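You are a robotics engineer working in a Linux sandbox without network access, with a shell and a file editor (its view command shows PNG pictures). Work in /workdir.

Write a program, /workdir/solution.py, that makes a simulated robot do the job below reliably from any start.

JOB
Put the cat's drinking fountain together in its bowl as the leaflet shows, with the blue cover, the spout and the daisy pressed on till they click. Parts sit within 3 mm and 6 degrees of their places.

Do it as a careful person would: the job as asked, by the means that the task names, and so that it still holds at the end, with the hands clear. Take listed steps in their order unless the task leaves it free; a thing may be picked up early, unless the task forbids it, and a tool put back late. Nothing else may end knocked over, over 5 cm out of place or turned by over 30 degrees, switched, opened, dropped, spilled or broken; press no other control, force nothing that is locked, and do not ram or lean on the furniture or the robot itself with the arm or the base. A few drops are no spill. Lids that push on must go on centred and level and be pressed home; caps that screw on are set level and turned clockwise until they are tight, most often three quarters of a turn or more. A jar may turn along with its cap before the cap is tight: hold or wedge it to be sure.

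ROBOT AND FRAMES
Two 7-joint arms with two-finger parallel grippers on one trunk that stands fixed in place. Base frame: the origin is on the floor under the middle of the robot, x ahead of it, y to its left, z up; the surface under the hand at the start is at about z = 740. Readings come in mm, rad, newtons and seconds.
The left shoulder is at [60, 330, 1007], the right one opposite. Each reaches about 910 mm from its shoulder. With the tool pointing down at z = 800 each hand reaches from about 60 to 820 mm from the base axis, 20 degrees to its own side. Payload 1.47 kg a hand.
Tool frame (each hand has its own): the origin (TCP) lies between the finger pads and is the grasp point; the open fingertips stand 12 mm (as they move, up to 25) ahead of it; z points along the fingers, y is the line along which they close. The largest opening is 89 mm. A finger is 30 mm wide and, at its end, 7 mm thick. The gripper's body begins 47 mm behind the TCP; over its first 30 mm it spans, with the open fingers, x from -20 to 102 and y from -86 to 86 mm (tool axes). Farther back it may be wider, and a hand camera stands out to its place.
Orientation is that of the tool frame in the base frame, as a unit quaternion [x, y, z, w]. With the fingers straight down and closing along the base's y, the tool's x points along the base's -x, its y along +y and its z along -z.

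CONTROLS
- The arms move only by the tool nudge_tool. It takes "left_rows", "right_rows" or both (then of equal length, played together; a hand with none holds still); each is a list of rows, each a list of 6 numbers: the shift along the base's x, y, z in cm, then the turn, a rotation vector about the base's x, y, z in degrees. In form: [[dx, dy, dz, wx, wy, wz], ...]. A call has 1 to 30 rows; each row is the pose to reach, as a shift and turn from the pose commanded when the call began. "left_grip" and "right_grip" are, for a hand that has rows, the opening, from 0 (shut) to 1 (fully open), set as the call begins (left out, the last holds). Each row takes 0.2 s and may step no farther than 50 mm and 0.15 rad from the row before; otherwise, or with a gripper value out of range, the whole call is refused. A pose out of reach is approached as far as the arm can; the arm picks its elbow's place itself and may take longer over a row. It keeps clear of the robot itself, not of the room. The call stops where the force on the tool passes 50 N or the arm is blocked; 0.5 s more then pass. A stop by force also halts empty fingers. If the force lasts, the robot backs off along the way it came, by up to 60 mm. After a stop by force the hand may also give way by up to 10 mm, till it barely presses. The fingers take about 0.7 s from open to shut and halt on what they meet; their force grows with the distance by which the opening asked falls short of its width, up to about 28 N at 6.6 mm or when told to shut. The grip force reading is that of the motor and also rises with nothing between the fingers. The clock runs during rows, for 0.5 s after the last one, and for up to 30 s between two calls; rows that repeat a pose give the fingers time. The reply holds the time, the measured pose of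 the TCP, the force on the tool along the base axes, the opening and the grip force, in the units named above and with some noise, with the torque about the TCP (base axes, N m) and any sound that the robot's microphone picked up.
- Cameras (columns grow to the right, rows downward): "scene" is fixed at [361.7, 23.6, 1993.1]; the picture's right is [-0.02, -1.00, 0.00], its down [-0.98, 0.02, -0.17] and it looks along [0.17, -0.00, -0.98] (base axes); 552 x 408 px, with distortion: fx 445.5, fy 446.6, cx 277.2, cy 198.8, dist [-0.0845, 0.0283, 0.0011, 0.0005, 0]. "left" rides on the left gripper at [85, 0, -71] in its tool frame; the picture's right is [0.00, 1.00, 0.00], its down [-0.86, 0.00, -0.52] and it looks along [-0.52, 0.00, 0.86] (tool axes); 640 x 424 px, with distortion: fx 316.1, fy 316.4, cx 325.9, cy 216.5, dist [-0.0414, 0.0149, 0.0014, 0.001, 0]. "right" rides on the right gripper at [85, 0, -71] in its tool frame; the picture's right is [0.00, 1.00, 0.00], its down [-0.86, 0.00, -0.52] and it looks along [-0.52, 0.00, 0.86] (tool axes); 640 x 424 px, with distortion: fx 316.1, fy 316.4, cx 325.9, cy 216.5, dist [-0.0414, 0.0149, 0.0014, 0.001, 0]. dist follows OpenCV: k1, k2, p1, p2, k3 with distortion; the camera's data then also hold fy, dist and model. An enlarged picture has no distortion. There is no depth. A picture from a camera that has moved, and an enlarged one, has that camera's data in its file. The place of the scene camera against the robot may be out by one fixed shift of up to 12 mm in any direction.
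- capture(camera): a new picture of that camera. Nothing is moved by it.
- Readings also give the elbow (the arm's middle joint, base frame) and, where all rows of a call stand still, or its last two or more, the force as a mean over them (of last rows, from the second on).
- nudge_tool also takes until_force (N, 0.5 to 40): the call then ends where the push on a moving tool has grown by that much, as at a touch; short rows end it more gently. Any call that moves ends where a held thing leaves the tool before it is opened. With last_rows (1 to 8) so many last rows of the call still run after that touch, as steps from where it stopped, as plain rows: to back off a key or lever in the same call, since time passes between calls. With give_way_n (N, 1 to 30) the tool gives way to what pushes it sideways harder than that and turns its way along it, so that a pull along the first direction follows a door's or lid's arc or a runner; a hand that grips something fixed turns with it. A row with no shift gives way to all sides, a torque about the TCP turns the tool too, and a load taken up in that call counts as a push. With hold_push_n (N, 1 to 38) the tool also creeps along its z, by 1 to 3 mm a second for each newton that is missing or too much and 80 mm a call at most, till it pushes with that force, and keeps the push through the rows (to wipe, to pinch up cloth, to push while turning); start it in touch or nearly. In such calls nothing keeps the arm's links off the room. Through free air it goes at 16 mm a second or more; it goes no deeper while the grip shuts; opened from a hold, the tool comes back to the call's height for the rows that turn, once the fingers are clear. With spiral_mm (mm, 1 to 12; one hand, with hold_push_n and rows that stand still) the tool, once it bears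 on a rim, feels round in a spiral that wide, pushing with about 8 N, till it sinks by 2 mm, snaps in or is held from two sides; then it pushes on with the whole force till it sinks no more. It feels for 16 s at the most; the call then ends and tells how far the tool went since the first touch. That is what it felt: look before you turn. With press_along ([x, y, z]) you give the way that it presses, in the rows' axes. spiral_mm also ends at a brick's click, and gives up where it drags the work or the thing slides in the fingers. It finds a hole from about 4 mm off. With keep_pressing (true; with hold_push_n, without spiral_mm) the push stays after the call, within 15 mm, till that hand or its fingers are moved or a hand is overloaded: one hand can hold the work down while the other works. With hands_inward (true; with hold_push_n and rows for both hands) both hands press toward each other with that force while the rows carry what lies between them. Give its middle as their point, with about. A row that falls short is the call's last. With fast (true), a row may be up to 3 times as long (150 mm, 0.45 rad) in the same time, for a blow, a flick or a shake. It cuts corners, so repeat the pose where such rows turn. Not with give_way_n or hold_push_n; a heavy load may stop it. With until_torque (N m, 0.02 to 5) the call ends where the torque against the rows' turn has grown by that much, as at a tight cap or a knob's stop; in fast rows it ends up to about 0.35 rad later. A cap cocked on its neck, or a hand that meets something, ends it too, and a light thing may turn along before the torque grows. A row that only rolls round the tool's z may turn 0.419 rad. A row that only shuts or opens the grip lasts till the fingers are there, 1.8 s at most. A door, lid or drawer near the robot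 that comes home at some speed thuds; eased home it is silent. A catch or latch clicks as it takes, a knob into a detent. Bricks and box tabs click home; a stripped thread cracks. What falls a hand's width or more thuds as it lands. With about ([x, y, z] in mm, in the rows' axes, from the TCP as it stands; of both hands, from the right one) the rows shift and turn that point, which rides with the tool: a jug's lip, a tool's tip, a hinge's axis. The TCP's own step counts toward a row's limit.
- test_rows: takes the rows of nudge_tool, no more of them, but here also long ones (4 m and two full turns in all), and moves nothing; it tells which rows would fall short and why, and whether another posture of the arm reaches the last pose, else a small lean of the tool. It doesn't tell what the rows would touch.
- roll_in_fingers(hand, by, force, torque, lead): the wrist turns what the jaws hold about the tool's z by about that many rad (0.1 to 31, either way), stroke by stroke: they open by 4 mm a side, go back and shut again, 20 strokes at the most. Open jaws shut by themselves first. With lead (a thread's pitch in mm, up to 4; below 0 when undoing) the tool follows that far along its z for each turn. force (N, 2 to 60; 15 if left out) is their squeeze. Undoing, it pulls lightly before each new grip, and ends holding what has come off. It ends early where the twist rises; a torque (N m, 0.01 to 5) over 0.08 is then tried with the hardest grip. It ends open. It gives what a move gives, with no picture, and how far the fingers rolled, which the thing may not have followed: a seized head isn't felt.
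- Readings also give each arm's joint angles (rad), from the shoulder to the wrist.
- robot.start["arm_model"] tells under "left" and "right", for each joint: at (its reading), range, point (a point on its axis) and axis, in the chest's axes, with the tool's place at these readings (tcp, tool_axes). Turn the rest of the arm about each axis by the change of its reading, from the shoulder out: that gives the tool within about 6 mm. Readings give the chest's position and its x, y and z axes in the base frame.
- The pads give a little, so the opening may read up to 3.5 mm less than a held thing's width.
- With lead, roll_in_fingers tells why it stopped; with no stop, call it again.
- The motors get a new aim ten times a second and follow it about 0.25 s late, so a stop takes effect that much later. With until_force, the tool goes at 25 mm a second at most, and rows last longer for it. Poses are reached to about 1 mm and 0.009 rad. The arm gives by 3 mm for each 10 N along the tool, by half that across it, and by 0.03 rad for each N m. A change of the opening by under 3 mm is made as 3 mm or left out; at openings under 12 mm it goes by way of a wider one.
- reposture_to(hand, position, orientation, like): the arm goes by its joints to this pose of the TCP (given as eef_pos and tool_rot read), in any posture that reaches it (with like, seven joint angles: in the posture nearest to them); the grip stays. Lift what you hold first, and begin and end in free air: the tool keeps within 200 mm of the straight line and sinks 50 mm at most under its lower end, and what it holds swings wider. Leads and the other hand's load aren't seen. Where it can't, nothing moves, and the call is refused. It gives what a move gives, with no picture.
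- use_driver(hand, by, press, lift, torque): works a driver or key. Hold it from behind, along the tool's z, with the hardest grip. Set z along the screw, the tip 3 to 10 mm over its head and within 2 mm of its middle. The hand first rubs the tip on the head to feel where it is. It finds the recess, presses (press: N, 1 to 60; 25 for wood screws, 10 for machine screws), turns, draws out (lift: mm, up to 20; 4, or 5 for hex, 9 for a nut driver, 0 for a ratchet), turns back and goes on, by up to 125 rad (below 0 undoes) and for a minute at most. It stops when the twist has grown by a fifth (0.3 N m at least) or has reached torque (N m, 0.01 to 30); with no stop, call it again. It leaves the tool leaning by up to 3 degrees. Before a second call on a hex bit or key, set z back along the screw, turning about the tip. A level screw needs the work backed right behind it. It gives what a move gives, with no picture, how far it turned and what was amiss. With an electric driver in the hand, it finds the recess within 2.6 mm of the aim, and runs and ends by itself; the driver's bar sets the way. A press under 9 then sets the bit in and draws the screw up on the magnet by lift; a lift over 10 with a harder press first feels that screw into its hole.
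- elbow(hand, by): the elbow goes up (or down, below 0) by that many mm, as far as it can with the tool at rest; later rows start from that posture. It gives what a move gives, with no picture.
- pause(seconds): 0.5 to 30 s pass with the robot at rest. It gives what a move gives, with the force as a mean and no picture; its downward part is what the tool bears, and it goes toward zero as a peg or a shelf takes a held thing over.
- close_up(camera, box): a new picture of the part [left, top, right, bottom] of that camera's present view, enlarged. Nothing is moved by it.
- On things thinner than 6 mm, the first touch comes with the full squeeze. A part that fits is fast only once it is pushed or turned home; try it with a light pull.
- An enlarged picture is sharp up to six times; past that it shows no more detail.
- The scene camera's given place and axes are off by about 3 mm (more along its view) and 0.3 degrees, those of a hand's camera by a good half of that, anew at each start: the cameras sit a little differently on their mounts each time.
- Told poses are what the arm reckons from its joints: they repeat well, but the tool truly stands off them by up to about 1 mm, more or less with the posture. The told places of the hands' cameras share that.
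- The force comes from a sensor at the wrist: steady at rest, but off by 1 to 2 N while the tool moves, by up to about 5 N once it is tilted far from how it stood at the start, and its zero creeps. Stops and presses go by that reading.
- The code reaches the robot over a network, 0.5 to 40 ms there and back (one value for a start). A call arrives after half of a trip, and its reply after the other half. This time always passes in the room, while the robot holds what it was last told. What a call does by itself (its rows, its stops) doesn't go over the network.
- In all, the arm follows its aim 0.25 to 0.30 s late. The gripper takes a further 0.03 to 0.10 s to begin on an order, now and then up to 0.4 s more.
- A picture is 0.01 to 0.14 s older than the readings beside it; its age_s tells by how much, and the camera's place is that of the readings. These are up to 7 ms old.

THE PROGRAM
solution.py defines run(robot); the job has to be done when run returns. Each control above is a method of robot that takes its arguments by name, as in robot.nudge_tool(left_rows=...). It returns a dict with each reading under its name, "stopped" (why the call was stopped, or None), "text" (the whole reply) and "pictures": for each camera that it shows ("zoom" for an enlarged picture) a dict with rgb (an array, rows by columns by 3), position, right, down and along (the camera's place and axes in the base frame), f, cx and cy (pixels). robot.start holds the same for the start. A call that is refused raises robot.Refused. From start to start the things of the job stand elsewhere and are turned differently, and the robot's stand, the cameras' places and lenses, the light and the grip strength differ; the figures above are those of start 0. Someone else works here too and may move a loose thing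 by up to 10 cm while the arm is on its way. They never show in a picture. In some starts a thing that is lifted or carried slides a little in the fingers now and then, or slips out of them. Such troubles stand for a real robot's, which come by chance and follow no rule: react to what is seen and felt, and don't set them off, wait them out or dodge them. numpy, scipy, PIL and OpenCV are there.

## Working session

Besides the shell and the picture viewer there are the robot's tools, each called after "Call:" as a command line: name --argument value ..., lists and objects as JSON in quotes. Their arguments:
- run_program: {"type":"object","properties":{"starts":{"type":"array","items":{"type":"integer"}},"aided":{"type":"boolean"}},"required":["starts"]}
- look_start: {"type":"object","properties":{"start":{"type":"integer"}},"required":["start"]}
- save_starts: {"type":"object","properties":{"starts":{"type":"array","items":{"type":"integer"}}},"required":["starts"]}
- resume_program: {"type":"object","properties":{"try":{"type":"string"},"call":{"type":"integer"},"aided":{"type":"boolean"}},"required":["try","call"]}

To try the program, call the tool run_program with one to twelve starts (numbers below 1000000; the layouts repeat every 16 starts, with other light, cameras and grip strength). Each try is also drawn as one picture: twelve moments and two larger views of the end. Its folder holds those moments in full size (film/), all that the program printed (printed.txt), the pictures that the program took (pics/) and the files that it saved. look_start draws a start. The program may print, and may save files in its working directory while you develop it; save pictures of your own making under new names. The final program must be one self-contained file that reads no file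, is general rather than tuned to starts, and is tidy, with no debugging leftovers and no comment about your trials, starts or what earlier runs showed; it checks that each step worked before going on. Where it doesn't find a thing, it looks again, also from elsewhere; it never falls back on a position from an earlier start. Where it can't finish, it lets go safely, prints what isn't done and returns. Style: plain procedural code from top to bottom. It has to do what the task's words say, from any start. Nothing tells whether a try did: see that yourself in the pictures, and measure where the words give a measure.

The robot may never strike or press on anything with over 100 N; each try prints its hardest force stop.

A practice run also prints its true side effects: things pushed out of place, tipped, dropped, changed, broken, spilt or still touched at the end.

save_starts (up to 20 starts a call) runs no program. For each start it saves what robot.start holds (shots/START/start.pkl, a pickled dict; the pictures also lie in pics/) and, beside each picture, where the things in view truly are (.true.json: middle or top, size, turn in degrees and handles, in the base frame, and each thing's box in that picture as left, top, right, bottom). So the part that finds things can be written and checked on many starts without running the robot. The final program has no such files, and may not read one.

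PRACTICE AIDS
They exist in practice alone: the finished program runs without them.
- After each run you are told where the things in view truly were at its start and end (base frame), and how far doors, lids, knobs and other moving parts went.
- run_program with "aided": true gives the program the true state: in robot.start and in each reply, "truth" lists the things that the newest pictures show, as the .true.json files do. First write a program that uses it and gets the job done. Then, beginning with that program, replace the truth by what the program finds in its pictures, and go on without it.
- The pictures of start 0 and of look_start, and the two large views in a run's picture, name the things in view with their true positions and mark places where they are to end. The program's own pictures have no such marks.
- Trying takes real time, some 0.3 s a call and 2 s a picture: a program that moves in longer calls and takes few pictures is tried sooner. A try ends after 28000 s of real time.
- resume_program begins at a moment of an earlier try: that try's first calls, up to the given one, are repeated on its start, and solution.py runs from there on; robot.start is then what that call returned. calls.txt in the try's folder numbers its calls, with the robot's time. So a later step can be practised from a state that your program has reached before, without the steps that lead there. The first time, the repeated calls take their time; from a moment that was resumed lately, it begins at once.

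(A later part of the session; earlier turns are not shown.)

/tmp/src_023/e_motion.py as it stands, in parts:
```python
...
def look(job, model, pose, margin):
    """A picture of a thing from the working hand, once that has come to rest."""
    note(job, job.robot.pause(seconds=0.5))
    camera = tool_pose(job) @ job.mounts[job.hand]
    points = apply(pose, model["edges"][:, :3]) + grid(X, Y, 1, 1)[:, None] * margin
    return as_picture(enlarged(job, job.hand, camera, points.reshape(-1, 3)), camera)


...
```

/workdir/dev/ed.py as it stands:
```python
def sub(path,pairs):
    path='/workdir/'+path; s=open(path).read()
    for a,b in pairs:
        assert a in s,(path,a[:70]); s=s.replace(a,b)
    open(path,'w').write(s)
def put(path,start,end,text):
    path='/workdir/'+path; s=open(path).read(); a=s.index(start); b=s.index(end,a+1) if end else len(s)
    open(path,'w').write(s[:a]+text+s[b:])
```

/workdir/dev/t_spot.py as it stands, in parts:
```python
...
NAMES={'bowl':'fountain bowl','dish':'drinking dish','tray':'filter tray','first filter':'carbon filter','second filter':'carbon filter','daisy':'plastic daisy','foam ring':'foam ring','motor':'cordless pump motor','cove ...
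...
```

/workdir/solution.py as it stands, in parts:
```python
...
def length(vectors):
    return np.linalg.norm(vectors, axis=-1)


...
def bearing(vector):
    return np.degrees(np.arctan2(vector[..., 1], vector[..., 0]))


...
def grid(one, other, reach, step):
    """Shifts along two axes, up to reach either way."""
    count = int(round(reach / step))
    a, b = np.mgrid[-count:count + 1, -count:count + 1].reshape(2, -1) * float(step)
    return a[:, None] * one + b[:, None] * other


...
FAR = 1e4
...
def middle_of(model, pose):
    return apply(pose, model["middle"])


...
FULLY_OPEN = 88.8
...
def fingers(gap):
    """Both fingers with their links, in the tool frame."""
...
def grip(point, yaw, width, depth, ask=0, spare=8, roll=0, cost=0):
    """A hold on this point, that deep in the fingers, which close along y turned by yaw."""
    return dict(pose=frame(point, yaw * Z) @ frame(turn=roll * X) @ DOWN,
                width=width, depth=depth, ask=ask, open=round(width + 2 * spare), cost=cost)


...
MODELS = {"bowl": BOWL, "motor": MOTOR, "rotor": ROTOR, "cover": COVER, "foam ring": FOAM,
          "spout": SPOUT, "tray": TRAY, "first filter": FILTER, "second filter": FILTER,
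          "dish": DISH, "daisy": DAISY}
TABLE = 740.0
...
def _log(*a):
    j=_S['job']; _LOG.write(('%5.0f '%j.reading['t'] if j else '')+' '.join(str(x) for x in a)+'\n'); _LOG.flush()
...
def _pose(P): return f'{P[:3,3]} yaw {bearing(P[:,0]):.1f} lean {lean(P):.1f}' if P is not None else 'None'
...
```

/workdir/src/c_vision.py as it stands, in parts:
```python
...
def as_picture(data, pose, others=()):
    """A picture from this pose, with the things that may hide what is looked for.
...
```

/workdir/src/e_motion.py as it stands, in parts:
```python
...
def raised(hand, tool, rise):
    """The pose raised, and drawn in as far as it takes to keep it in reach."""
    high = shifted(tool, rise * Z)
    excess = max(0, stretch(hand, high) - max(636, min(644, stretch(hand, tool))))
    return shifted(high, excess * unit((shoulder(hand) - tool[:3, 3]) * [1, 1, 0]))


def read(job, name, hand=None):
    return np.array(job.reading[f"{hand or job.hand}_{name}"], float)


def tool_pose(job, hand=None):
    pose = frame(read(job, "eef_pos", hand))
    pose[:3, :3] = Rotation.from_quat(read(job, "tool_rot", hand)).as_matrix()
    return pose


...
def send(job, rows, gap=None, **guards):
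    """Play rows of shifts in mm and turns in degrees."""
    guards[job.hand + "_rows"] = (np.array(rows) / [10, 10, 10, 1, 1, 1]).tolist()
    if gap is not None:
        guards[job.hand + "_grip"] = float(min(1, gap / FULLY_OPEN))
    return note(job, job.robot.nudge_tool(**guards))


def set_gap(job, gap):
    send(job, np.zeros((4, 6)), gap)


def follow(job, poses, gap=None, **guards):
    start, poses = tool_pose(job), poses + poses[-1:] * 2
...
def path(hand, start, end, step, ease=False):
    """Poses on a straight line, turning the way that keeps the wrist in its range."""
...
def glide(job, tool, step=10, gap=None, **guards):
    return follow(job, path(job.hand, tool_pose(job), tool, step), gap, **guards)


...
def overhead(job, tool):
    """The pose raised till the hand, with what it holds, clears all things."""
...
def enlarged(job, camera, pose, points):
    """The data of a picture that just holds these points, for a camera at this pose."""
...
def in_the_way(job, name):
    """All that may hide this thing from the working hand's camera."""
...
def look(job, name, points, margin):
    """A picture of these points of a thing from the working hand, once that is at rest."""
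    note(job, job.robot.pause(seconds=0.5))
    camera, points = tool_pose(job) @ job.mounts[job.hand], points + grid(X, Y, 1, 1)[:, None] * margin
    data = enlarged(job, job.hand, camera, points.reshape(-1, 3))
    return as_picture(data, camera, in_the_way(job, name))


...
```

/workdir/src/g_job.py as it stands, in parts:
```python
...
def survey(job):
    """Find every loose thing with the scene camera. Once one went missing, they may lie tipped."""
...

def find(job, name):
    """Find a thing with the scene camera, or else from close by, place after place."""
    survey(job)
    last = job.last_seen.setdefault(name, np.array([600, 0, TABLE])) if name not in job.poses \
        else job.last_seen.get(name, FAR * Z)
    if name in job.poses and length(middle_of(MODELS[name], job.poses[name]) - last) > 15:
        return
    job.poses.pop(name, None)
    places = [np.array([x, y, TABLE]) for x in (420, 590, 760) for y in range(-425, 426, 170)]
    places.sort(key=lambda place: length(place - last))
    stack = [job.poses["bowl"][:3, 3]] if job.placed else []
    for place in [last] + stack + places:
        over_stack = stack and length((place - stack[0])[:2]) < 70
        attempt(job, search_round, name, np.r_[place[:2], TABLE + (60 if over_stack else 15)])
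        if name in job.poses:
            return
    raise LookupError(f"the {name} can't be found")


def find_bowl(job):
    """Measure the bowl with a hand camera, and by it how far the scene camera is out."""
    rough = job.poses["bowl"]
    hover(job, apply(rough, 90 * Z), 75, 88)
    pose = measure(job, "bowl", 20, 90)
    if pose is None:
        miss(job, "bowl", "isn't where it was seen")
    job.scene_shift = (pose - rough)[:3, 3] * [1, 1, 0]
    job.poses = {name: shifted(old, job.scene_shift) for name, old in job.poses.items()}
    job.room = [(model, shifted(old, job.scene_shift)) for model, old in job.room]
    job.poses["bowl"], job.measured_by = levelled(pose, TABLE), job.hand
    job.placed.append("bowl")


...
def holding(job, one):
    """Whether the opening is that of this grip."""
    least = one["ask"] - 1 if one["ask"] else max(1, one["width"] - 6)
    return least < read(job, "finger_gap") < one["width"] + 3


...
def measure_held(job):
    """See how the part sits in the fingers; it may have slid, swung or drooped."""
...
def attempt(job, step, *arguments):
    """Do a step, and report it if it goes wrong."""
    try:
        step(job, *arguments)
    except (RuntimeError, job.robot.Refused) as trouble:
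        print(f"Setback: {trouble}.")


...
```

Call:
run_program --starts '[1,8,4,2]' --aided true

```text
start 1: the program ran to its end; ended at 833 s after 487 calls; force stops 0; side effects: none; picture: runs/024_start1/film.png
truly, at the start (base frame, mm): cordless pump motor middle [435.0, -12.0, 756.0], turned -124.0 degrees; pump rotor middle [570.0, 207.0, 753.0], turned -173.0 degrees; foam ring middle [465.0, -128.0, 749.0], turned 32.0 degrees; filter tray middle [732.0, 308.0, 753.0], turned -95.0 degrees; carbon filter middle [368.0, 253.0, 752.0], turned -97.0 degrees; carbon filter middle [506.0, -360.0, 752.0], turned 146.0 degrees; drinking dish middle [752.0, -349.0, 748.0], turned 91.0 degrees; rotor cover middle [814.0, -72.0, 753.0], turned -102.0 degrees; riser spout middle [751.0, -51.0, 779.0], turned -56.0 degrees; plastic daisy middle [707.0, 162.0, 754.0], turned -147.0 degrees; fountain bowl middle [630.0, 0.0, 785.0], turned -90.0 degrees
truly, at the end (base frame, mm): cordless pump motor middle [630.0, 0.0, 764.0], turned -90.0 degrees; pump rotor middle [630.0, 0.0, 775.0], turned 151.0 degrees; foam ring middle [631.0, 0.0, 787.0], turned 16.0 degrees; filter tray middle [631.0, 0.0, 813.0], turned -90.0 degrees; carbon filter middle [631.0, 42.0, 815.0], turned 90.0 degrees; drinking dish middle [631.0, 0.0, 838.0], turned 121.0 degrees; plastic daisy middle [630.0, 0.0, 875.0], turned 90.0 degrees
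The fountain is together.

start 8: the program ran to its end; ended at 874 s after 499 calls; force stops 0; side effects: none; picture: runs/024_start8/film.png
truly, at the start (base frame, mm): cordless pump motor middle [622.0, 360.0, 756.0], turned -98.0 degrees; pump rotor middle [525.0, -115.0, 753.0], turned -63.0 degrees; foam ring middle [543.0, -199.0, 749.0], turned 171.0 degrees; filter tray middle [795.0, 262.0, 753.0], turned 93.0 degrees; carbon filter middle [457.0, 39.0, 752.0], turned -180.0 degrees; carbon filter middle [461.0, -357.0, 752.0], turned -167.0 degrees; drinking dish middle [710.0, -440.0, 748.0], turned -121.0 degrees; rotor cover middle [591.0, 194.0, 753.0], turned -27.0 degrees; riser spout middle [721.0, -191.0, 779.0], turned -60.0 degrees; plastic daisy middle [824.0, -59.0, 754.0], turned -113.0 degrees; fountain bowl middle [680.0, -50.0, 785.0], turned -90.0 degrees
truly, at the end (base frame, mm): cordless pump motor middle [680.0, -49.0, 764.0], turned -90.0 degrees; pump rotor middle [680.0, -50.0, 775.0], turned -30.0 degrees; foam ring middle [680.0, -49.0, 787.0], turned 157.0 degrees; filter tray middle [678.0, -50.0, 813.0], turned 89.0 degrees; carbon filter middle [679.0, -8.0, 815.0], turned 89.0 degrees; carbon filter middle [678.0, -92.0, 815.0], turned -91.0 degrees; drinking dish middle [680.0, -48.0, 838.0], turned -92.0 degrees; rotor cover middle [680.0, -49.0, 792.0], turned -41.0 degrees; riser spout middle [680.0, -49.0, 832.0], turned -59.0 degrees; plastic daisy middle [680.0, -49.0, 875.0], turned -151.0 degrees
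The fountain is together.

start 4: the program ran to its end; ended at 871 s after 509 calls; force stops 0; side effects: none; picture: runs/024_start4/film.png
truly, at the start (base frame, mm): cordless pump motor middle [734.0, 254.0, 756.0], turned 92.0 degrees; pump rotor middle [409.0, 125.0, 753.0], turned -124.0 degrees; foam ring middle [374.0, -136.0, 749.0], turned 86.0 degrees; filter tray middle [735.0, 455.0, 753.0], turned -118.0 degrees; carbon filter middle [520.0, 307.0, 752.0], turned 153.0 degrees; carbon filter middle [473.0, -307.0, 752.0], turned 60.0 degrees; drinking dish middle [769.0, -248.0, 748.0], turned 64.0 degrees; rotor cover middle [470.0, 121.0, 753.0], turned -130.0 degrees; riser spout middle [568.0, -74.0, 779.0], turned -117.0 degrees; plastic daisy middle [435.0, -28.0, 754.0], turned -57.0 degrees; fountain bowl middle [630.0, 100.0, 785.0], turned -90.0 degrees
truly, at the end (base frame, mm): cordless pump motor middle [629.0, 101.0, 764.0], turned 90.0 degrees; pump rotor middle [630.0, 101.0, 775.0], turned -148.0 degrees; foam ring middle [630.0, 101.0, 787.0], turned 145.0 degrees; filter tray middle [630.0, 100.0, 813.0], turned -89.0 degrees; carbon filter middle [629.0, 142.0, 815.0], turned 91.0 degrees; drinking dish middle [630.0, 100.0, 838.0], turned 95.0 degrees; rotor cover middle [629.0, 101.0, 792.0], turned -130.0 degrees; riser spout middle [629.0, 101.0, 832.0], turned -116.0 degrees; plastic daisy middle [629.0, 101.0, 875.0], turned -29.0 degrees
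Setback: the foam ring doesn't sit in the fingers as it should.
Setback: the tray slipped out of the fingers.
Setback: the daisy doesn't sit in the fingers as it should.
The fountain is together.

start 2: the program ran to its end; ended at 916 s after 523 calls; force stops 0; side effects: none; picture: runs/024_start2/film.png
truly, at the start (base frame, mm): cordless pump motor middle [478.0, -19.0, 756.0], turned -91.0 degrees; pump rotor middle [800.0, 94.0, 753.0], turned -105.0 degrees; foam ring middle [486.0, -134.0, 749.0], turned 83.0 degrees; filter tray middle [795.0, 249.0, 753.0], turned -12.0 degrees; carbon filter middle [534.0, 219.0, 752.0], turned -46.0 degrees; carbon filter middle [398.0, -314.0, 752.0], turned -95.0 degrees; drinking dish middle [701.0, -494.0, 748.0], turned -106.0 degrees; rotor cover middle [769.0, 14.0, 753.0], turned -177.0 degrees; riser spout middle [540.0, -222.0, 779.0], turned -115.0 degrees; plastic daisy middle [619.0, -284.0, 754.0], turned 73.0 degrees; fountain bowl middle [630.0, -50.0, 785.0], turned -90.0 degrees
truly, at the end (base frame, mm): cordless pump motor middle [630.0, -49.0, 764.0], turned -91.0 degrees; pump rotor middle [630.0, -50.0, 775.0], turned -89.0 degrees; foam ring middle [629.0, -49.0, 787.0], turned 104.0 degrees; filter tray middle [630.0, -50.0, 813.0], turned -89.0 degrees; carbon filter middle [629.0, -8.0, 815.0], turned 91.0 degrees; carbon filter middle [631.0, -92.0, 815.0], turned -89.0 degrees; drinking dish middle [630.0, -49.0, 838.0], turned -74.0 degrees; rotor cover middle [630.0, -49.0, 792.0], turned 157.0 degrees; riser spout middle [630.0, -49.0, 832.0], turned -84.0 degrees; plastic daisy middle [630.0, -49.0, 875.0], turned 91.0 degrees
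Setback: the fingers missed the foam ring.
Setback: the fingers missed the foam ring.
Setback: the fingers missed the foam ring.
The fountain is together.
```

```bash
cd /workdir && python3 dev/stat.py 024; cat /tmp/t_tip.txt; cat dev/lg.sh; sh dev/lg.sh 024_start4 "PART foam" "PART spout" | cut -c1-260; sh dev/lg.sh 024_start2 "PART foam" "PART spout" | cut -c1-260
```

```text
LOWER
   motor -0.6 0.2 0.5 6.5/-0.1
   rotor 5.5 6.1 5.4 4.7
   cover 2.0 1.5 1.9 1.5
   foam ring 0.2 -0.7 11.9/-1.0 -0.9
   spout 2.0 1.6 1.6 1.7
   tray 0.6 -0.1 0.1 -0.1
   first filter 1.8 0.8 1.1 1.5
   second filter 1.5 1.0 1.5 1.2
   dish 1.0 0.4 0.1 0.8
   daisy 7.8>0.7 7.5>0.6 -1.1/1.3 1.2
SNAP
   cover 19.2 28.0 18.6 25.0
   spout 23.6 16.7 11.6 25.6
   daisy 17.0 28.3 27.4 19.8
WEAK
WEAKHELD
   daisy start4#157:0.55
SLID
   daisy start4@764:[ 2.9 -0.2 11.4][-0.2 -0.2 -0.3]
rotor 77 at [425. -96.]: r g1 tilt 55->22 SEAT 2s
rotor 77 at [570. 207.]: l g1 tilt 25->52 rest 0; l g0 tilt 0->0 SEAT 2s
rotor 77 at [800.  94.]: FAIL 2s
rotor 162 at [425. -96.]: r g1 tilt 0->0 rest 162; l g1 tilt 0->0 rest 162; l g1 tilt 0->0 rest 162; l g1 tilt 0->0 rest 162; 10s
rotor 162 at [570. 207.]: l g1 tilt 0->0 rest 162; l g1 tilt 0->0 rest 162; l g1 tilt 0->0 rest 162; l g1 tilt 0->0 rest 162; 9s
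rotor 162 at [800.  94.]: l g1 tilt 20->20 rest 162; l g1 tilt 0->0 rest 162; l g1 tilt 0->0 rest 162; l g1 tilt 0->0 rest 162; 9s
daisy 48 at [836. -29.]: r g1 tilt 32->32 rest 48; r g0 tilt 50->2 SEAT 2s
daisy 48 at [707. 162.]: l g0 tilt 50->2 SEAT 1s
daisy 48 at [ 619. -284.]: r g0 tilt 44->3 SEAT 1s
daisy 80 at [836. -29.]: FAIL 2s
daisy 80 at [707. 162.]: l g0 tilt 0->32 rest 48; l g0 tilt 50->2 SEAT 4s
daisy 80 at [ 619. -284.]: r g0 tilt 25->55 SEAT 1s
daisy 166 at [836. -29.]: FAIL 3s
daisy 166 at [707. 162.]: l g0 tilt 0->0 rest 166; l g0 tilt 55->31 rest 80; r g0 tilt 55->25 SEAT 6s
daisy 166 at [ 619. -284.]: r g0 tilt 35->51 rest 80; l g0 tilt 30->50 SEAT 3s
motor 90 at [555. 206.]: l g1 tilt 55->35 SEAT 2s
/tmp/_all.py:759: RuntimeWarning: divide by zero encountered in divide
  return bearing(x + z * x[..., 2:] / (1 - z[..., 2:]))
motor 90 at [435. -12.]: l g1 tilt 0->0 rest 90; l g1 tilt 55->35 SEAT 5s
motor 90 at [478. -19.]: l g1 tilt 55->35 SEAT 2s
motor 90 at [555. 206.]: l g0 tilt 35->55 rest 0; l g0 tilt 0->0 SEAT 4s
motor 90 at [435. -12.]: l g0 tilt 50->40 rest 0; l g0 tilt 0->0 SEAT 6s
motor 90 at [478. -19.]: FAIL 9s
/tmp/_all.py:759: RuntimeWarning: invalid value encountered in divide
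  return bearing(x + z * x[..., 2:] / (1 - z[..., 2:]))
motor 180 at [555. 206.]: l g1 tilt 50->40 rest 90; l g1 tilt 55->35 SEAT 5s
motor 180 at [435. -12.]: r g1 tilt 50->40 rest 90; r g1 tilt 55->35 SEAT 3s
motor 180 at [478. -19.]: r g1 tilt 55->35 rest 90; r g1 tilt 55->35 SEAT 3s
spout 91 at [ 569. -146.]: r g0 tilt 5->5 rest 91; l g0 tilt 55->36 SEAT 2s
spout 91 at [751. -51.]: r g0 tilt 35->56 SEAT 0s
spout 91 at [ 540. -222.]: r g0 tilt 50->41 SEAT 0s
cover 90 at [490. -96.]: l g0 tilt 15->0 rest 90; l g0 tilt 55->35 SEAT 5s
cover 90 at [814. -72.]: r g0 tilt 52->52 rest 90; l g0 tilt 55->35 SEAT 3s
cover 90 at [769.  14.]: l g0 tilt 25->20 rest 90; r g0 tilt 55->35 SEAT 2s
cover 129 at [490. -96.]: r g0 tilt 20->19 rest 90; r g0 tilt 55->35 SEAT 3s
cover 129 at [814. -72.]: r g0 tilt 31->31 rest 129; l g0 tilt 0->39 rest 90; l g0 tilt 55->35 SEAT 4s
cover 129 at [769.  14.]: l g0 tilt 13->34 rest 90; r g0 tilt 55->35 SEAT 3s
foam ring 90 at [462.  99.]: l g0 tilt 38->55 rest 0; r g0 tilt 0->0 SEAT 5s
foam ring 90 at [ 465. -128.]: r g0 tilt 55->35 rest 0; l g0 tilt 0->0 SEAT 5s
foam ring 90 at [ 486. -134.]: l g0 tilt 15->0 rest 90; r g0 tilt 55->35 rest 0; r g0 tilt 0->0 SEAT 8s
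# usage: lg.sh run from [to]
f=$(ls -d /workdir/runs/$1 | head -1)/log.txt
sed -n "/$2/,/${3:-ZZZZ}/p" $f | sed -e 's/stopped in row.*heard/heard/' -e 's/ \[.stopped in row.*//' -e 's/stopped in row \([0-9]*\) ([a-z]* hand): the force on the tool changed/touch \1/' -e 's/  */ /g' -e 's/\[ /[/g' -e 's/\. / /g' -e 's/None \[\]//' | cut -c1-165
 217 PART foam ring call 143 real 241
 217 plan 0.2s foam ring left final grip 0 74 [374.6 -139.3 766.6] beta -4 tilt 0 far 489 -> [630 100 778.]
 223 measure foam ring #49 q 0.91 n 306 [374.7 -137.2 740 ] yaw -0.0 lean 0.0 moved [0.2 2.1 -0 ] | true d [0.7 -1.2] z 740.0 yaw 86.0 tilt 0
 223 plan 0.2s foam ring left final grip 0 74 [374.7 -137.2 766.6] beta -4 tilt 0 far 487 -> [630 100 778.]
 230 measure foam ring #50 q 0.89 n 303 [374.3 -137.1 740 ] yaw -0.0 lean 0.0 moved [-0.4 0.1 0 ] | true d [0.3 -1.1] z 740.0 yaw 86.0 tilt 0
 238 reply [373.9, -137.0, 766.5] F [-0.2, -0.1, 0.1] gap 56.4 he held thing left the tool; the commanded p []
 239 took foam ring gap 56.4 in hand [0.2 -0 26.5]
 245 PRINT Setback: the foam ring doesn't sit in the fingers as it should.
 245 PART foam ring call 160 real 263
 252 reply [390.1, -150.2, 778.4] F [0.0, 0.5, 2.1] gap 52.4 ouch; the commanded pose now lies on the row []
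 253 lowered to 11.9 off [0.2 -0.5] F [0 0.5 2.1]
 257 plan 0.2s foam ring left final grip 0 74 [390 -150 766.6] beta -5 tilt 0 far 507 -> [630 100 778.]
 261 measure foam ring #51 q 0.01 n 181 #52 q 0.03 n 187 #53 q 0.03 n 183 #54 q 0.90 n 307 [374.4 -136.2 740 ] yaw 0.0 lean 0.0 moved [-15.6 13.8 -0 ] | true d [0.4 
 261 plan 0.2s foam ring left final grip 0 74 [374.4 -136.2 766.6] beta -4 tilt 0 far 486 -> [630 100 778.]
 268 measure foam ring #55 q 0.89 n 303 [374.3 -136.2 740 ] yaw 0.0 lean 0.0 moved [-0.2 -0 -0 ] | true d [0.3 -1.2] z 740.0 yaw 85.0 tilt 0
 272 reply [374.4, -136.9, 766.7] F [0.0, -0.2, 0.0] gap 53.9 he held thing left the tool; the commanded p []
 274 took foam ring gap 53.9 in hand [-0.5 -0 26.7]
 279 held #56 q 0.97 n 193 #57 q 0.97 n 193 #58 q 0.96 n 193 moved [0.3 0 0.1] [-0.1 0 -0 ] gap 53.9 | true d [0.2 -0.6] z 849.0 yaw 84.0 tilt 0
 286 held #59 q 0.95 n 194 #60 q 0.97 n 194 #61 q 0.95 n 194 moved [0.1 0 -0 ] [0 0.1 -0 ] gap 53.9 | true d [0.1 -0.1] z 848.0 yaw 145.0 tilt 0
 287 measure motor #62 q 0.86 n 167 [630.2 100.7 748 ] yaw -89.7 lean 0.0 moved [-0.1 0.7 -0 ] | true d [1.2 -0.3] z 748.0 yaw 90.0 tilt 0
 294 held #63 q 0.92 n 193 #64 q 0.94 n 194 #65 q 0.90 n 193 moved [0 0 -0.1] [0.1 0 0 ] gap 53.9 | true d [-0.3 -0.7] z 801.0 yaw 145.0 tilt 0
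 296 measure motor #66 q 0.91 n 76 [629.9 100.4 748 ] yaw -89.7 lean 0.0 moved [-0.4 -0.3 0 ] | true d [0.9 -0.6] z 748.0 yaw 90.0 tilt 0
 299 reply [630.3, 100.1, 803.7] F [0.3, -0.1, 0.3] gap 57.7 touch; the commanded pose now lies on the ro []
 305 lowered to -1.0 off [0.5 -0.4] F [0.3 -0.1 0.3]
 305 eased True -1.0
 313 measure cover #67 q 0.93 n 242 [629.9 100.4 778 ] yaw 0.8 lean 0.0 moved [0.7 -0.4 0 ] | true d [0.9 -0.6] z 778.0 yaw -130.0 tilt 0
 314 measure foam ring #68 q 0.87 n 263 [630.7 100.4 778.1] yaw 60.8 lean 0.3 moved [0.5 0.2 0.1] | true d [0.6 -0.7] z 778.0 yaw 145.0 tilt 0
 314 PART spout call 204 real 332
 245 PART foam ring call 155 real 256
 245 plan 0.2s foam ring right final grip 0 74 [486.3 -132.9 766.6] beta -40 tilt 0 far 394 -> [630 -50 778.]
 260 measure bowl #50 q 0.76 n 406 [630.9 -49.5 739.9] yaw 90.3 lean 0.1 moved [-0 1.1 -0.1] | true d [1 0.5] z 740.0 yaw -90.0 tilt 0
 264 measure foam ring #51 q 0.89 n 308 [486.5 -133.6 739.9] yaw -0.0 lean 0.0 moved [0.1 -0.7 -0.1] | true d [0.5 0.4] z 740.0 yaw 83.0 tilt 0
 264 plan 0.2s foam ring right final grip 0 74 [486.5 -133.6 766.5] beta -40 tilt 0 far 393 -> [630 -49 778.]
 270 measure foam ring #52 q 0.88 n 304 [486.4 -133.6 739.9] yaw -0.0 lean 0.0 moved [-0 0 -0.1] | true d [0.4 0.4] z 740.0 yaw 83.0 tilt 0
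 281 PRINT Setback: the fingers missed the foam ring.
 281 PART foam ring call 172 real 283
 281 plan 0.2s foam ring right final grip 0 74 [486.4 -133.6 766.5] beta -40 tilt 0 far 393 -> [630 -49 778.]
 286 measure foam ring #53 q 0.90 n 308 [486.7 -133.8 739.9] yaw -0.0 lean 0.0 moved [0.3 -0.3 -0.1] | true d [0.7 0.2] z 740.0 yaw 83.0 tilt 0
 286 plan 0.2s foam ring right final grip 0 74 [486.7 -133.8 766.5] beta -40 tilt 0 far 394 -> [630 -49 778.]
 292 measure foam ring #54 q 0.88 n 303 [486.3 -133.7 740 ] yaw -0.0 lean 0.0 moved [-0.4 0.1 -0 ] | true d [0.3 0.3] z 740.0 yaw 83.0 tilt 0
 302 PRINT Setback: the fingers missed the foam ring.
 302 PART foam ring call 185 real 300
 302 plan 0.2s foam ring right final grip 0 74 [486.3 -133.7 766.6] beta -40 tilt 0 far 393 -> [630 -49 778.]
 307 measure foam ring #55 q 0.88 n 308 [486.7 -133.8 739.9] yaw -0.0 lean 0.0 moved [0.4 -0.1 -0.1] | true d [0.7 0.2] z 740.0 yaw 84.0 tilt 0
 307 plan 0.2s foam ring right final grip 0 74 [486.7 -133.8 766.5] beta -40 tilt 0 far 394 -> [630 -49 778.]
 314 measure foam ring #56 q 0.88 n 304 [486.5 -133.9 739.9] yaw 0.0 lean 0.0 moved [-0.2 -0.1 -0.1] | true d [0.5 0.1] z 740.0 yaw 84.0 tilt 0
 323 PRINT Setback: the fingers missed the foam ring.
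 323 PART foam ring call 197 real 317
 323 plan 0.2s foam ring right final grip 0 74 [486.5 -133.9 766.5] beta -40 tilt 0 far 393 -> [630 -49 778.]
 328 measure foam ring #57 q 0.88 n 308 [486.7 -133.3 740 ] yaw 0.0 lean 0.0 moved [0.1 0.6 -0 ] | true d [0.6 -0.3] z 740.0 yaw 85.0 tilt 0
 328 plan 0.2s foam ring right final grip 0 74 [486.6 -133.3 766.5] beta -40 tilt 0 far 394 -> [630 -49 778.]
 335 measure foam ring #58 q 0.88 n 303 [486.6 -133.3 740 ] yaw 0.0 lean 0.0 moved [-0.1 0 -0 ] | true d [0.6 -0.3] z 740.0 yaw 85.0 tilt 0
 340 took foam ring gap 53.3 in hand [0.1 -0 26.7]
 346 held #59 q 0.98 n 192 #60 q 0.99 n 192 #61 q 0.99 n 192 moved [0 -0 0.3] [0.3 0 0.1] gap 53.3 | true d [-0.3 0.1] z 848.0 yaw 85.0 tilt 0
 351 held #62 q 0.99 n 192 #63 q 0.99 n 192 #64 q 0.99 n 192 moved [0.4 0 0.2] [-0.1 0.2 0 ] gap 53.3 | true d [0.2 0.6] z 848.0 yaw 103.0 tilt 0
 352 measure motor #65 q 0.83 n 168 [630.2 -49.5 748 ] yaw -90.4 lean 0.0 moved [0.1 -0.1 -0 ] | true d [0.1 0.5] z 748.0 yaw -90.0 tilt 0
 357 held #66 q 0.98 n 192 #67 q 0.98 n 192 #68 q 0.98 n 192 moved [-0.1 0 0.1] [-0 0 0.] gap 53.3 | true d [-0.1 0.6] z 800.0 yaw 104.0 tilt 0
 359 measure motor #69 q 0.71 n 78 [629.9 -49.3 748 ] yaw -90.5 lean 0.0 moved [-0.3 0.2 0 ] | true d [-0.1 0.7] z 748.0 yaw -90.0 tilt 0
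 366 lowered to -0.7 off [0.3 0.1] F [-0.3 0.4 2.2]
 366 eased True -0.7
 374 measure cover #70 q 0.92 n 240 [630.1 -49.4 778 ] yaw -28.8 lean 0.0 moved [0.8 -0.4 0 ] | true d [0.1 0.6] z 778.0 yaw 157.0 tilt 0
 375 measure foam ring #71 q 0.86 n 264 [630 -49.1 777.8] yaw 16.2 lean 0.3 moved [-0.4 0.4 -0.2] | true d [1 -0.1] z 778.0 yaw 104.0 tilt 0
 375 PART spout call 232 real 374
```

```bash
cd /workdir && ls runs/024_start2 | head -30; sed -n 160,186p runs/024_start2/calls.txt | cut -c1-330; echo; sed -n 150,162p runs/024_start4/calls.txt | cut -c1-330; grep -h "took foam\|took daisy" runs/02[1-4]*/log.txt | awk '{print $3,$4,$5,$6}' | sort | tr '\n' ';'
```

```text
calls.txt
film
film.png
log.txt
ov
pics
printed.txt
solution.py
state100.pkl
state155.pkl
state172.pkl
state185.pkl
state19.pkl
state197.pkl
state232.pkl
state282.pkl
state303.pkl
state351.pkl
state389.pkl
state432.pkl
state472.pkl
state55.pkl
state9.pkl
160 259.9 s close_up
161 262.8 s nudge_tool
162 263.8 s pause
163 263.9 s close_up
164 265.3 s nudge_tool
165 269.5 s nudge_tool
166 270.5 s pause
167 270.6 s close_up
168 271.8 s nudge_tool
169 275.8 s nudge_tool
170 277.4 s nudge_tool
171 278.9 s nudge_tool
172 280.7 s nudge_tool
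173 283.4 s nudge_tool
174 284.5 s nudge_tool
175 285.6 s pause
176 285.6 s close_up
177 287.1 s nudge_tool
178 291.2 s nudge_tool
179 292.3 s pause
180 292.3 s close_up
181 293.6 s nudge_tool
182 297.5 s nudge_tool
183 299.1 s nudge_tool
184 300.6 s nudge_tool
185 302.2 s nudge_tool
186 304.9 s nudge_tool

150 229.9 s pause
151 229.9 s close_up
152 231.1 s nudge_tool
153 232.3 s nudge_tool
154 233.4 s nudge_tool
155 237.6 s nudge_tool
156 239.2 s nudge_tool
157 242.7 s nudge_tool
158 243.9 s nudge_tool
159 244.9 s pause
160 244.9 s close_up
161 246.6 s nudge_tool
162 251.5 s nudge_tool
daisy gap 46.4 in;daisy gap 46.8 in;daisy gap 47.7 in;daisy gap 48.0 in;daisy gap 48.0 in;daisy gap 48.2 in;daisy gap 48.3 in;daisy gap 48.4 in;daisy gap 48.4 in;daisy gap 48.4 in;daisy gap 48.4 in;daisy gap 48.4 in;daisy gap 48.4 in;daisy gap 48.4 in;daisy gap 48.5 in;daisy gap 48.5 in;daisy gap 48.7 in;daisy gap 48.8 in;daisy gap 48.8 in;daisy gap 49.0 in;daisy gap 49.3 in;foam ring gap 52.4;foam ring gap 52.5;foam ring gap 52.5;foam ring gap 53.1;foam ring gap 53.1;foam ring gap 53.1;foam ring gap 53.2;foam ring gap 53.3;foam ring gap 53.3;foam ring gap 53.3;foam ring gap 53.3;foam ring gap 53.3;foam ring gap 53.6;foam ring gap 53.6;foam ring gap 53.6;foam ring gap 53.6;foam ring gap 53.6;foam ring gap 53.6;foam ring gap 53.7;foam ring gap 53.9;foam ring gap 53.9;foam ring gap 55.1;foam ring gap 56.4;
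```

```bash
cd /workdir && sh dev/lg.sh 024_start4 "PART daisy" "END" | cut -c1-260; grep -h GRIP -A1 runs/0*/log.txt | cut -c1-200
```

```text
 743 PART daisy call 435 real 758
 743 plan 0.3s daisy left final grip 1 71 [435.5 -30.6 773.6] beta 17 tilt 0 far 445 -> [630 100 861.]
 747 measure daisy #153 q 0.87 n 275 [435.7 -28.8 740 ] yaw 3.1 lean 0.0 moved [0.2 1.8 -0 ] | true d [0.7 -0.8] z 740.0 yaw -57.0 tilt 0
 747 plan 0.3s daisy left final grip 1 71 [435.7 -28.8 773.6] beta 17 tilt 0 far 444 -> [630 100 861.]
 756 measure daisy #154 q 0.96 n 255 [435.6 -28.6 740 ] yaw 3.1 lean 0.0 moved [-0.2 0.2 0 ] | true d [0.6 -0.6] z 740.0 yaw -57.0 tilt 0
 760 reply [435.1, -29.4, 773.6] F [-0.5, -0.8, 0.0] gap 49.3 he held thing left the tool; the commanded p []
 762 took daisy gap 49.3 in hand [-0.1 0 33.6]
 762 reply [434.7, -29.1, 787.4] F [-0.1, -0.4, 0.1] gap 46.8 he held thing left the tool; the commanded p []
 764 held #155 q 0.17 n 195 #156 q 0.55 n 185 #157 q 0.49 n 185 moved [2.9 -0.2 11.4] [-0.2 -0.2 -0.3] gap 46.8 | true d [2.5 -2.2] z 740.0 yaw -57.0 tilt 0
 770 PRINT Setback: the daisy doesn't sit in the fingers as it should.
 770 PART daisy call 451 real 777
 779 reply [447.3, -29.5, 783.9] F [-0.4, -0.9, 0.5] gap 47.1 touch; the commanded pose now lies on the ro []
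 782 lowered to -1.1 off [0.4 -0.7] F [-0.4 -0.9 0.5]
 786 plan 0.3s daisy left final grip 1 71 [450 -30 773.6] beta 13 tilt 0 far 455 -> [630 100 861.]
 791 measure daisy #158 q 0.00 n 187 #159 q 0.09 n 213 #160 q 0.11 n 211 #161 q 0.88 n 268 [436.3 -27.4 740 ] yaw 2.7 lean 0.0 moved [-13.7 2.6 -0 ] | true d [0.3 -0
 791 plan 0.3s daisy left final grip 1 71 [436.3 -27.4 773.6] beta 16 tilt 0 far 443 -> [630 100 861.]
 799 measure daisy #162 q 0.96 n 255 [435.9 -27.4 740 ] yaw 2.7 lean 0.0 moved [-0.4 -0.1 -0 ] | true d [-0.1 -0.4] z 740.0 yaw -57.0 tilt 0
 805 took daisy gap 46.8 in hand [-0.7 0 35 ]
 812 held #163 q 0.73 n 190 #164 q 0.65 n 191 #165 q 0.61 n 188 moved [0.1 0.4 -0.2] [-1.3 0.1 -0.6] gap 46.5 | true d [0 0.1] z 888.0 yaw -57.0 tilt 1
 817 held #166 q 0.73 n 192 #167 q 0.67 n 191 #168 q 0.70 n 191 moved [0.2 -0 -0.1] [-0.1 0.1 -0.2] gap 46.5 | true d [0 -0.2] z 916.0 yaw -30.0 tilt 1
 818 measure spout #169 q 0.84 n 175 [629.7 100.5 793 ] yaw 0.9 lean 0.0 moved [0.1 0.3 0 ] | true d [0.7 -0.5] z 793.0 yaw -116.0 tilt 0
 825 held #170 q 0.84 n 224 #171 q 0.83 n 223 #172 q 0.84 n 224 moved [-0.4 -0.1 -0.5] [0.7 -0.1 0.8] gap 53.3 | true d [0.2 0.2] z 878.0 yaw -30.0 tilt 1
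 827 measure spout #173 q 0.77 n 48 [629.5 100.3 793 ] yaw 0.9 lean 0.0 moved [-0.1 -0.1 -0 ] | true d [0.5 -0.6] z 793.0 yaw -116.0 tilt 0
 830 reply [630.5, 99.8, 896.6] F [-0.2, -0.3, 0.6] gap 53.3 touch; the commanded pose now lies on the ro []
 835 lowered to 1.3 off [0.2 -0.5] F [-0.2 -0.3 0.6]
 835 eased True 1.3
 841 measure daisy #174 q 0.92 n 260 [629.7 100 861.5] yaw 30.5 lean 0.0 moved [0.1 -0.3 0.5] | true d [-0.3 0 ] z 862.0 yaw -29.0 tilt 0
 843 press [629.7 100 913 ] beta 15 tilt 0 far 560
 843 reply [629.5, 100.1, 918.5] F [0.1, -0.4, 0.1] gap 0.0 []
 846 reply [629.5, 99.8, 914.7] F [0.1, -0.5, 0.8] gap 0.0 touch; the commanded pose now lies on the ro []
 849 reply [629.0, 99.8, 914.6] F [0.0, -0.5, 3.1] gap 0.0 []
 850 reply [629.5, 99.9, 914.4] F [0.0, -0.4, 6.5] gap 0.0 []
 852 reply [629.3, 100.0, 914.2] F [-0.2, -0.5, 8.9] gap 0.0 []
 853 reply [628.9, 100.0, 914.2] F [0.1, -0.4, 10.9] gap 0.0 []
 854 reply [629.1, 100.6, 914.1] F [0.1, -0.6, 14.6] gap 0.0 []
 856 reply [629.1, 100.4, 913.9] F [0.0, -0.6, 17.3] gap 0.0 []
 857 reply [629.5, 100.2, 913.8] F [-0.2, -0.5, 19.5] gap 0.0 []
 858 reply [629.0, 99.9, 913.8] F [0.1, -0.5, 22.6] gap 0.0 []
 860 reply [629.7, 99.8, 913.7] F [-0.5, -0.4, 26.0] gap 0.0 []
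 861 reply [628.7, 100.5, 912.8] F [0.1, -0.5, 27.4] gap 0.0 ['heard: snap']
 862 reply [629.4, 99.6, 917.6] F [0.0, -0.6, 0.1] gap 0.0 []
 864 reply [629.5, 99.4, 942.9] F [0.0, -0.5, -0.1] gap 0.0 []
 866 pressed 3
 871 PRINT The fountain is together.
 871 END ['bowl', 'motor', 'rotor', 'cover', 'foam ring', 'spout', 'tray', 'first filter', 'second filter', 'dish', 'daisy'] 3 
   53 GRIP daisy 19.6 19 19.6 0.7 [-0.2 -0.2  0.2]
   54   lifted 19.6 0.8 | true d [0.9 0.3] z 765.0 yaw 144.0 tilt 0 [464.9   1.3 765.7]
--
   73 GRIP daisy 19.6 18 18.9 1.9 [ 0.  -0.2  0.2]
   75   lifted 18.9 2.1 | true d [1.3 1.6] z 765.0 yaw 144.0 tilt 0 [465.2   2.6 765.8]
--
   94 GRIP daisy 19.6 15 17.1 6.6 [ 0.  -0.3  0.1]
   96   lifted 17.1 6.1 | true d [1.6 0.5] z 764.0 yaw 144.0 tilt 1 [465.6  -0.6 765.9]
--
  116 GRIP daisy 19.6 0 0.0 21.0 [ 0.4 -0.4  3.5]
  116    reply [466.4, -0.2, 790.4] F [0.6, -0.5, 2.5] gap 0.0 stopped in row 1 (right hand): the held thing left the tool; ['stopped in row 1 (right hand): the held thing left the tool; the commanded
--
  136 GRIP daisy 54 53 53.2 1.0 [-0.2 -0.1  0.1]
  138   lifted 53.2 0.1 | true d [1.3 0.7] z 764.0 yaw 145.0 tilt 1 [474.2 -14.4 764.9]
--
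  157 GRIP daisy 54 50 51.1 2.3 [ 0.2 -0.3  0.8]
  159   lifted 51.1 1.7 | true d [0.3 1.4] z 764.0 yaw 145.0 tilt 0 [472.2 -13.5 764.7]
--
  179 GRIP daisy 54 47 48.6 4.2 [0.5 0.3 1.6]
  181   lifted 48.6 4.6 | true d [0.9 2. ] z 764.0 yaw 144.0 tilt 0 [472.9 -13.  764.6]
--
  202 GRIP daisy 58.4 56 56.3 0.2 [0. 0. 0.]
  204   lifted 56.3 0.0 | true d [0.2 1.2] z 740.0 yaw 144.0 tilt 0 [472.2 -13.8 766.9]
--
  224 GRIP daisy 58.4 53 53.5 0.1 [ 0.1 -0.3  0. ]
  226   lifted 53.5 0.4 | true d [1.6 0.9] z 763.0 yaw 144.0 tilt 0 [473.6 -15.1 764. ]
--
  246 GRIP daisy 58.4 50 50.8 0.9 [-0.3  0.1  0.6]
  248   lifted 50.8 1.5 | true d [2.3 1.5] z 764.0 yaw 146.0 tilt 0 [474.3 -14.5 764.9]
--
  283 GRIP foam ring 58 55 55.6 1.8 [-0.2  0.6  0. ]
  285   lifted 55.3 1.0 | true d [-0.3 -0.1] z 764.0 yaw 117.0 tilt 0 [ 545.7 -129.1  766.1]
--
  308 GRIP foam ring 58 52 52.8 1.7 [0.1 0.  0. ]
  310   lifted 52.8 1.1 | true d [ 0.2 -0.2] z 765.0 yaw 119.0 tilt 0 [ 545.2 -129.1  765.8]
--
  334 GRIP foam ring 58 48 48.6 2.9 [ 0.6 -0.1  1.1]
  336   lifted 48.6 2.7 | true d [0.5 0.9] z 764.0 yaw 120.0 tilt 0 [ 545.5 -128.1  765.4]
```

```bash
cd /workdir && cat dev/ed.py && cat > /tmp/e.py <<'EOF'
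exec(open('/workdir/dev/ed.py').read())
sub('src/e_motion.py',[('''def set_gap(job, gap):
    send(job, np.zeros((4, 6)), gap)
''','''def set_gap(job, gap):
    """Move the fingers. A soft part that gives between them may cut the call short."""
    if not send(job, np.zeros((4, 6)), gap):
        send(job, np.zeros((4, 6)), gap)
''')])
sub('src/c_vision.py',[])
sub('src/e_motion.py',[('''    return bearing(x + z * x[..., 2:] / (1 - z[..., 2:]))''','''    return bearing(x * (1 - z[..., 2:]) + z * x[..., 2:])'''),
('''    camera, points = tool_pose(job) @ job.mounts[job.hand], points + grid(X, Y, 1, 1)[:, None] * margin
    data = enlarged(job, job.hand, camera, points.reshape(-1, 3))
    return as_picture(data, camera, in_the_way(job, name))''','''    camera = tool_pose(job) @ job.mounts[job.hand]
    points = np.vstack(points + grid(X, Y, 1, 1)[:, None] * margin)
    return as_picture(enlarged(job, job.hand, camera, points), camera, in_the_way(job, name))''')])
sub('src/g_job.py',[('''    least = one["ask"] - 1 if one["ask"] else max(1, one["width"] - 6)
''','''    least = one["ask"] - 4 if one["ask"] else max(1, one["width"] - 6)
''')])
put('src/g_job.py','def find(job, name):','def find_bowl(job):','''def find(job, name):
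    """Find a thing with the scene camera, or else from close by, place after place."""
    survey(job)
    last = job.last_seen.get(name, FAR * Z)
    if name in job.poses and length(middle_of(MODELS[name], job.poses[name]) - last) > 15:
        return
    job.poses.pop(name, None)
    bowl = job.poses["bowl"][:3, 3] if job.placed else FAR * Y
    table = [np.array([x, y, TABLE]) for x in (420, 590, 760) for y in range(-425, 426, 170)]
    for place in [last, bowl, *sorted(table, key=lambda place: length(place - last))]:
        if length(place) < FAR:
            height = 60 if length((place - bowl)[:2]) < 70 else 15
            attempt(job, search_round, name, np.r_[place[:2], TABLE + height])
        if name in job.poses:
            return
    raise LookupError(f"the {name} can't be found")


''')
EOF
python3 /tmp/e.py; cat > dev/drop.py <<'EOF'

# ---- provoked drops (development only)
_DROP=dict(names=NAMES,done=set(),rng=None)
_travel=travel
def travel(job,tool,gap=None):
    h=job.held
    if h and h.name in _DROP['names'] and h.name not in _DROP['done']:
        if _DROP['rng'] is None: _DROP['rng']=np.random.default_rng(int(abs(job.robot.start['left_eef_pos'][0]*10+job.robot.start['right_eef_pos'][1]*1000))+SEED)
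        r=_DROP['rng']; now=tool_pose(job); first_call=length((tool-now)[:3,3])<1
        if first_call: _DROP['mode']=r.random()<CARRY
        if first_call and not _DROP['mode']:
            _DROP['done'].add(h.name); up=r.uniform(8,(overhead(job,now)-now)[2,3]); glide(job,raised(job.hand,now,up),15)
        elif not first_call:
            _DROP['done'].add(h.name); ps=path(job.hand,now,overhead(job,tool),28,True); follow(job,ps[:1+int(len(ps)*r.uniform(0.1,FRAC))])
        if h.name in _DROP['done']:
            _log('DROP',h.name,_pose(tool_pose(job)@h.pose))
            job.robot.nudge_tool(**{job.hand+'_rows':[[0]*6]*3,job.hand+'_grip':min(1,(h.grip['width']+6)/FULLY_OPEN)})
            set_gap(job,h.grip['ask'])
            if job.held: measure_held(job)
    return _travel(job,tool,gap)
EOF
cat > dev/mkdrop.sh <<'EOF'
# usage: mkdrop.sh "names list" CARRY FRAC SEED
cd /workdir; sh dev/build.sh; sed -e "s/NAMES/$1/" -e "s/CARRY/$2/" -e "s/FRAC/$3/" -e "s/SEED/$4/" dev/drop.py >> solution.py; python3 -c "import solution"; rm -rf log.txt ov
EOF
sh dev/mkdrop.sh "list(MODELS)" 0.3 0.5 0; grep -n "def find(" -A18 solution.py
```

```text
def sub(path,pairs):
    path='/workdir/'+path; s=open(path).read()
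    for a,b in pairs:
        assert a in s,(path,a[:70]); s=s.replace(a,b)
    open(path,'w').write(s)
def put(path,start,end,text):
    path='/workdir/'+path; s=open(path).read(); a=s.index(start); b=s.index(end,a+1) if end else len(s)
    open(path,'w').write(s[:a]+text+s[b:])
1731 solution.py
1249:def find(job, name):
1250-    """Find a thing with the scene camera, or else from close by, place after place."""
1251-    survey(job)
1252-    last = job.last_seen.get(name, FAR * Z)
1253-    if name in job.poses and length(middle_of(MODELS[name], job.poses[name]) - last) > 15:
1254-        return
1255-    job.poses.pop(name, None)
1256-    bowl = job.poses["bowl"][:3, 3] if job.placed else FAR * Y
1257-    table = [np.array([x, y, TABLE]) for x in (420, 590, 760) for y in range(-425, 426, 170)]
1258-    for place in [last, bowl, *sorted(table, key=lambda place: length(place - last))]:
1259-        if length(place) < FAR:
1260-            height = 60 if length((place - bowl)[:2]) < 70 else 15
1261-            attempt(job, search_round, name, np.r_[place[:2], TABLE + height])
1262-        if name in job.poses:
1263-            return
1264-    raise LookupError(f"the {name} can't be found")
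1265-
1266-
1267-def find_bowl(job):
```

```bash
cd /workdir && tail -25 solution.py | cut -c1-160 && python3 -m py_compile solution.py && echo ok
```

```text
        _log(_tb.format_exc()); raise
    finally:
        j=_S['job']; _log('END',j.placed,j.clicks,_fits())
        T=robot.capture(camera='scene').get('truth') or []
        for t in T: _log('  true',t['name'],t['centre'],t['yaw'],t['tilt'],t['foot_top_z'])

# ---- provoked drops (development only)
_DROP=dict(names=list(MODELS),done=set(),rng=None)
_travel=travel
def travel(job,tool,gap=None):
    h=job.held
    if h and h.name in _DROP['names'] and h.name not in _DROP['done']:
        if _DROP['rng'] is None: _DROP['rng']=np.random.default_rng(int(abs(job.robot.start['left_eef_pos'][0]*10+job.robot.start['right_eef_pos'][1]*1000))+0)
        r=_DROP['rng']; now=tool_pose(job); first_call=length((tool-now)[:3,3])<1
        if first_call: _DROP['mode']=r.random()<0.3
        if first_call and not _DROP['mode']:
            _DROP['done'].add(h.name); up=r.uniform(8,(overhead(job,now)-now)[2,3]); glide(job,raised(job.hand,now,up),15)
        elif not first_call:
            _DROP['done'].add(h.name); ps=path(job.hand,now,overhead(job,tool),28,True); follow(job,ps[:1+int(len(ps)*r.uniform(0.1,0.5))])
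        if h.name in _DROP['done']:
            _log('DROP',h.name,_pose(tool_pose(job)@h.pose))
            job.robot.nudge_tool(**{job.hand+'_rows':[[0]*6]*3,job.hand+'_grip':min(1,(h.grip['width']+6)/FULLY_OPEN)})
            set_gap(job,h.grip['ask'])
            if job.held: measure_held(job)
    return _travel(job,tool,gap)
ok
```

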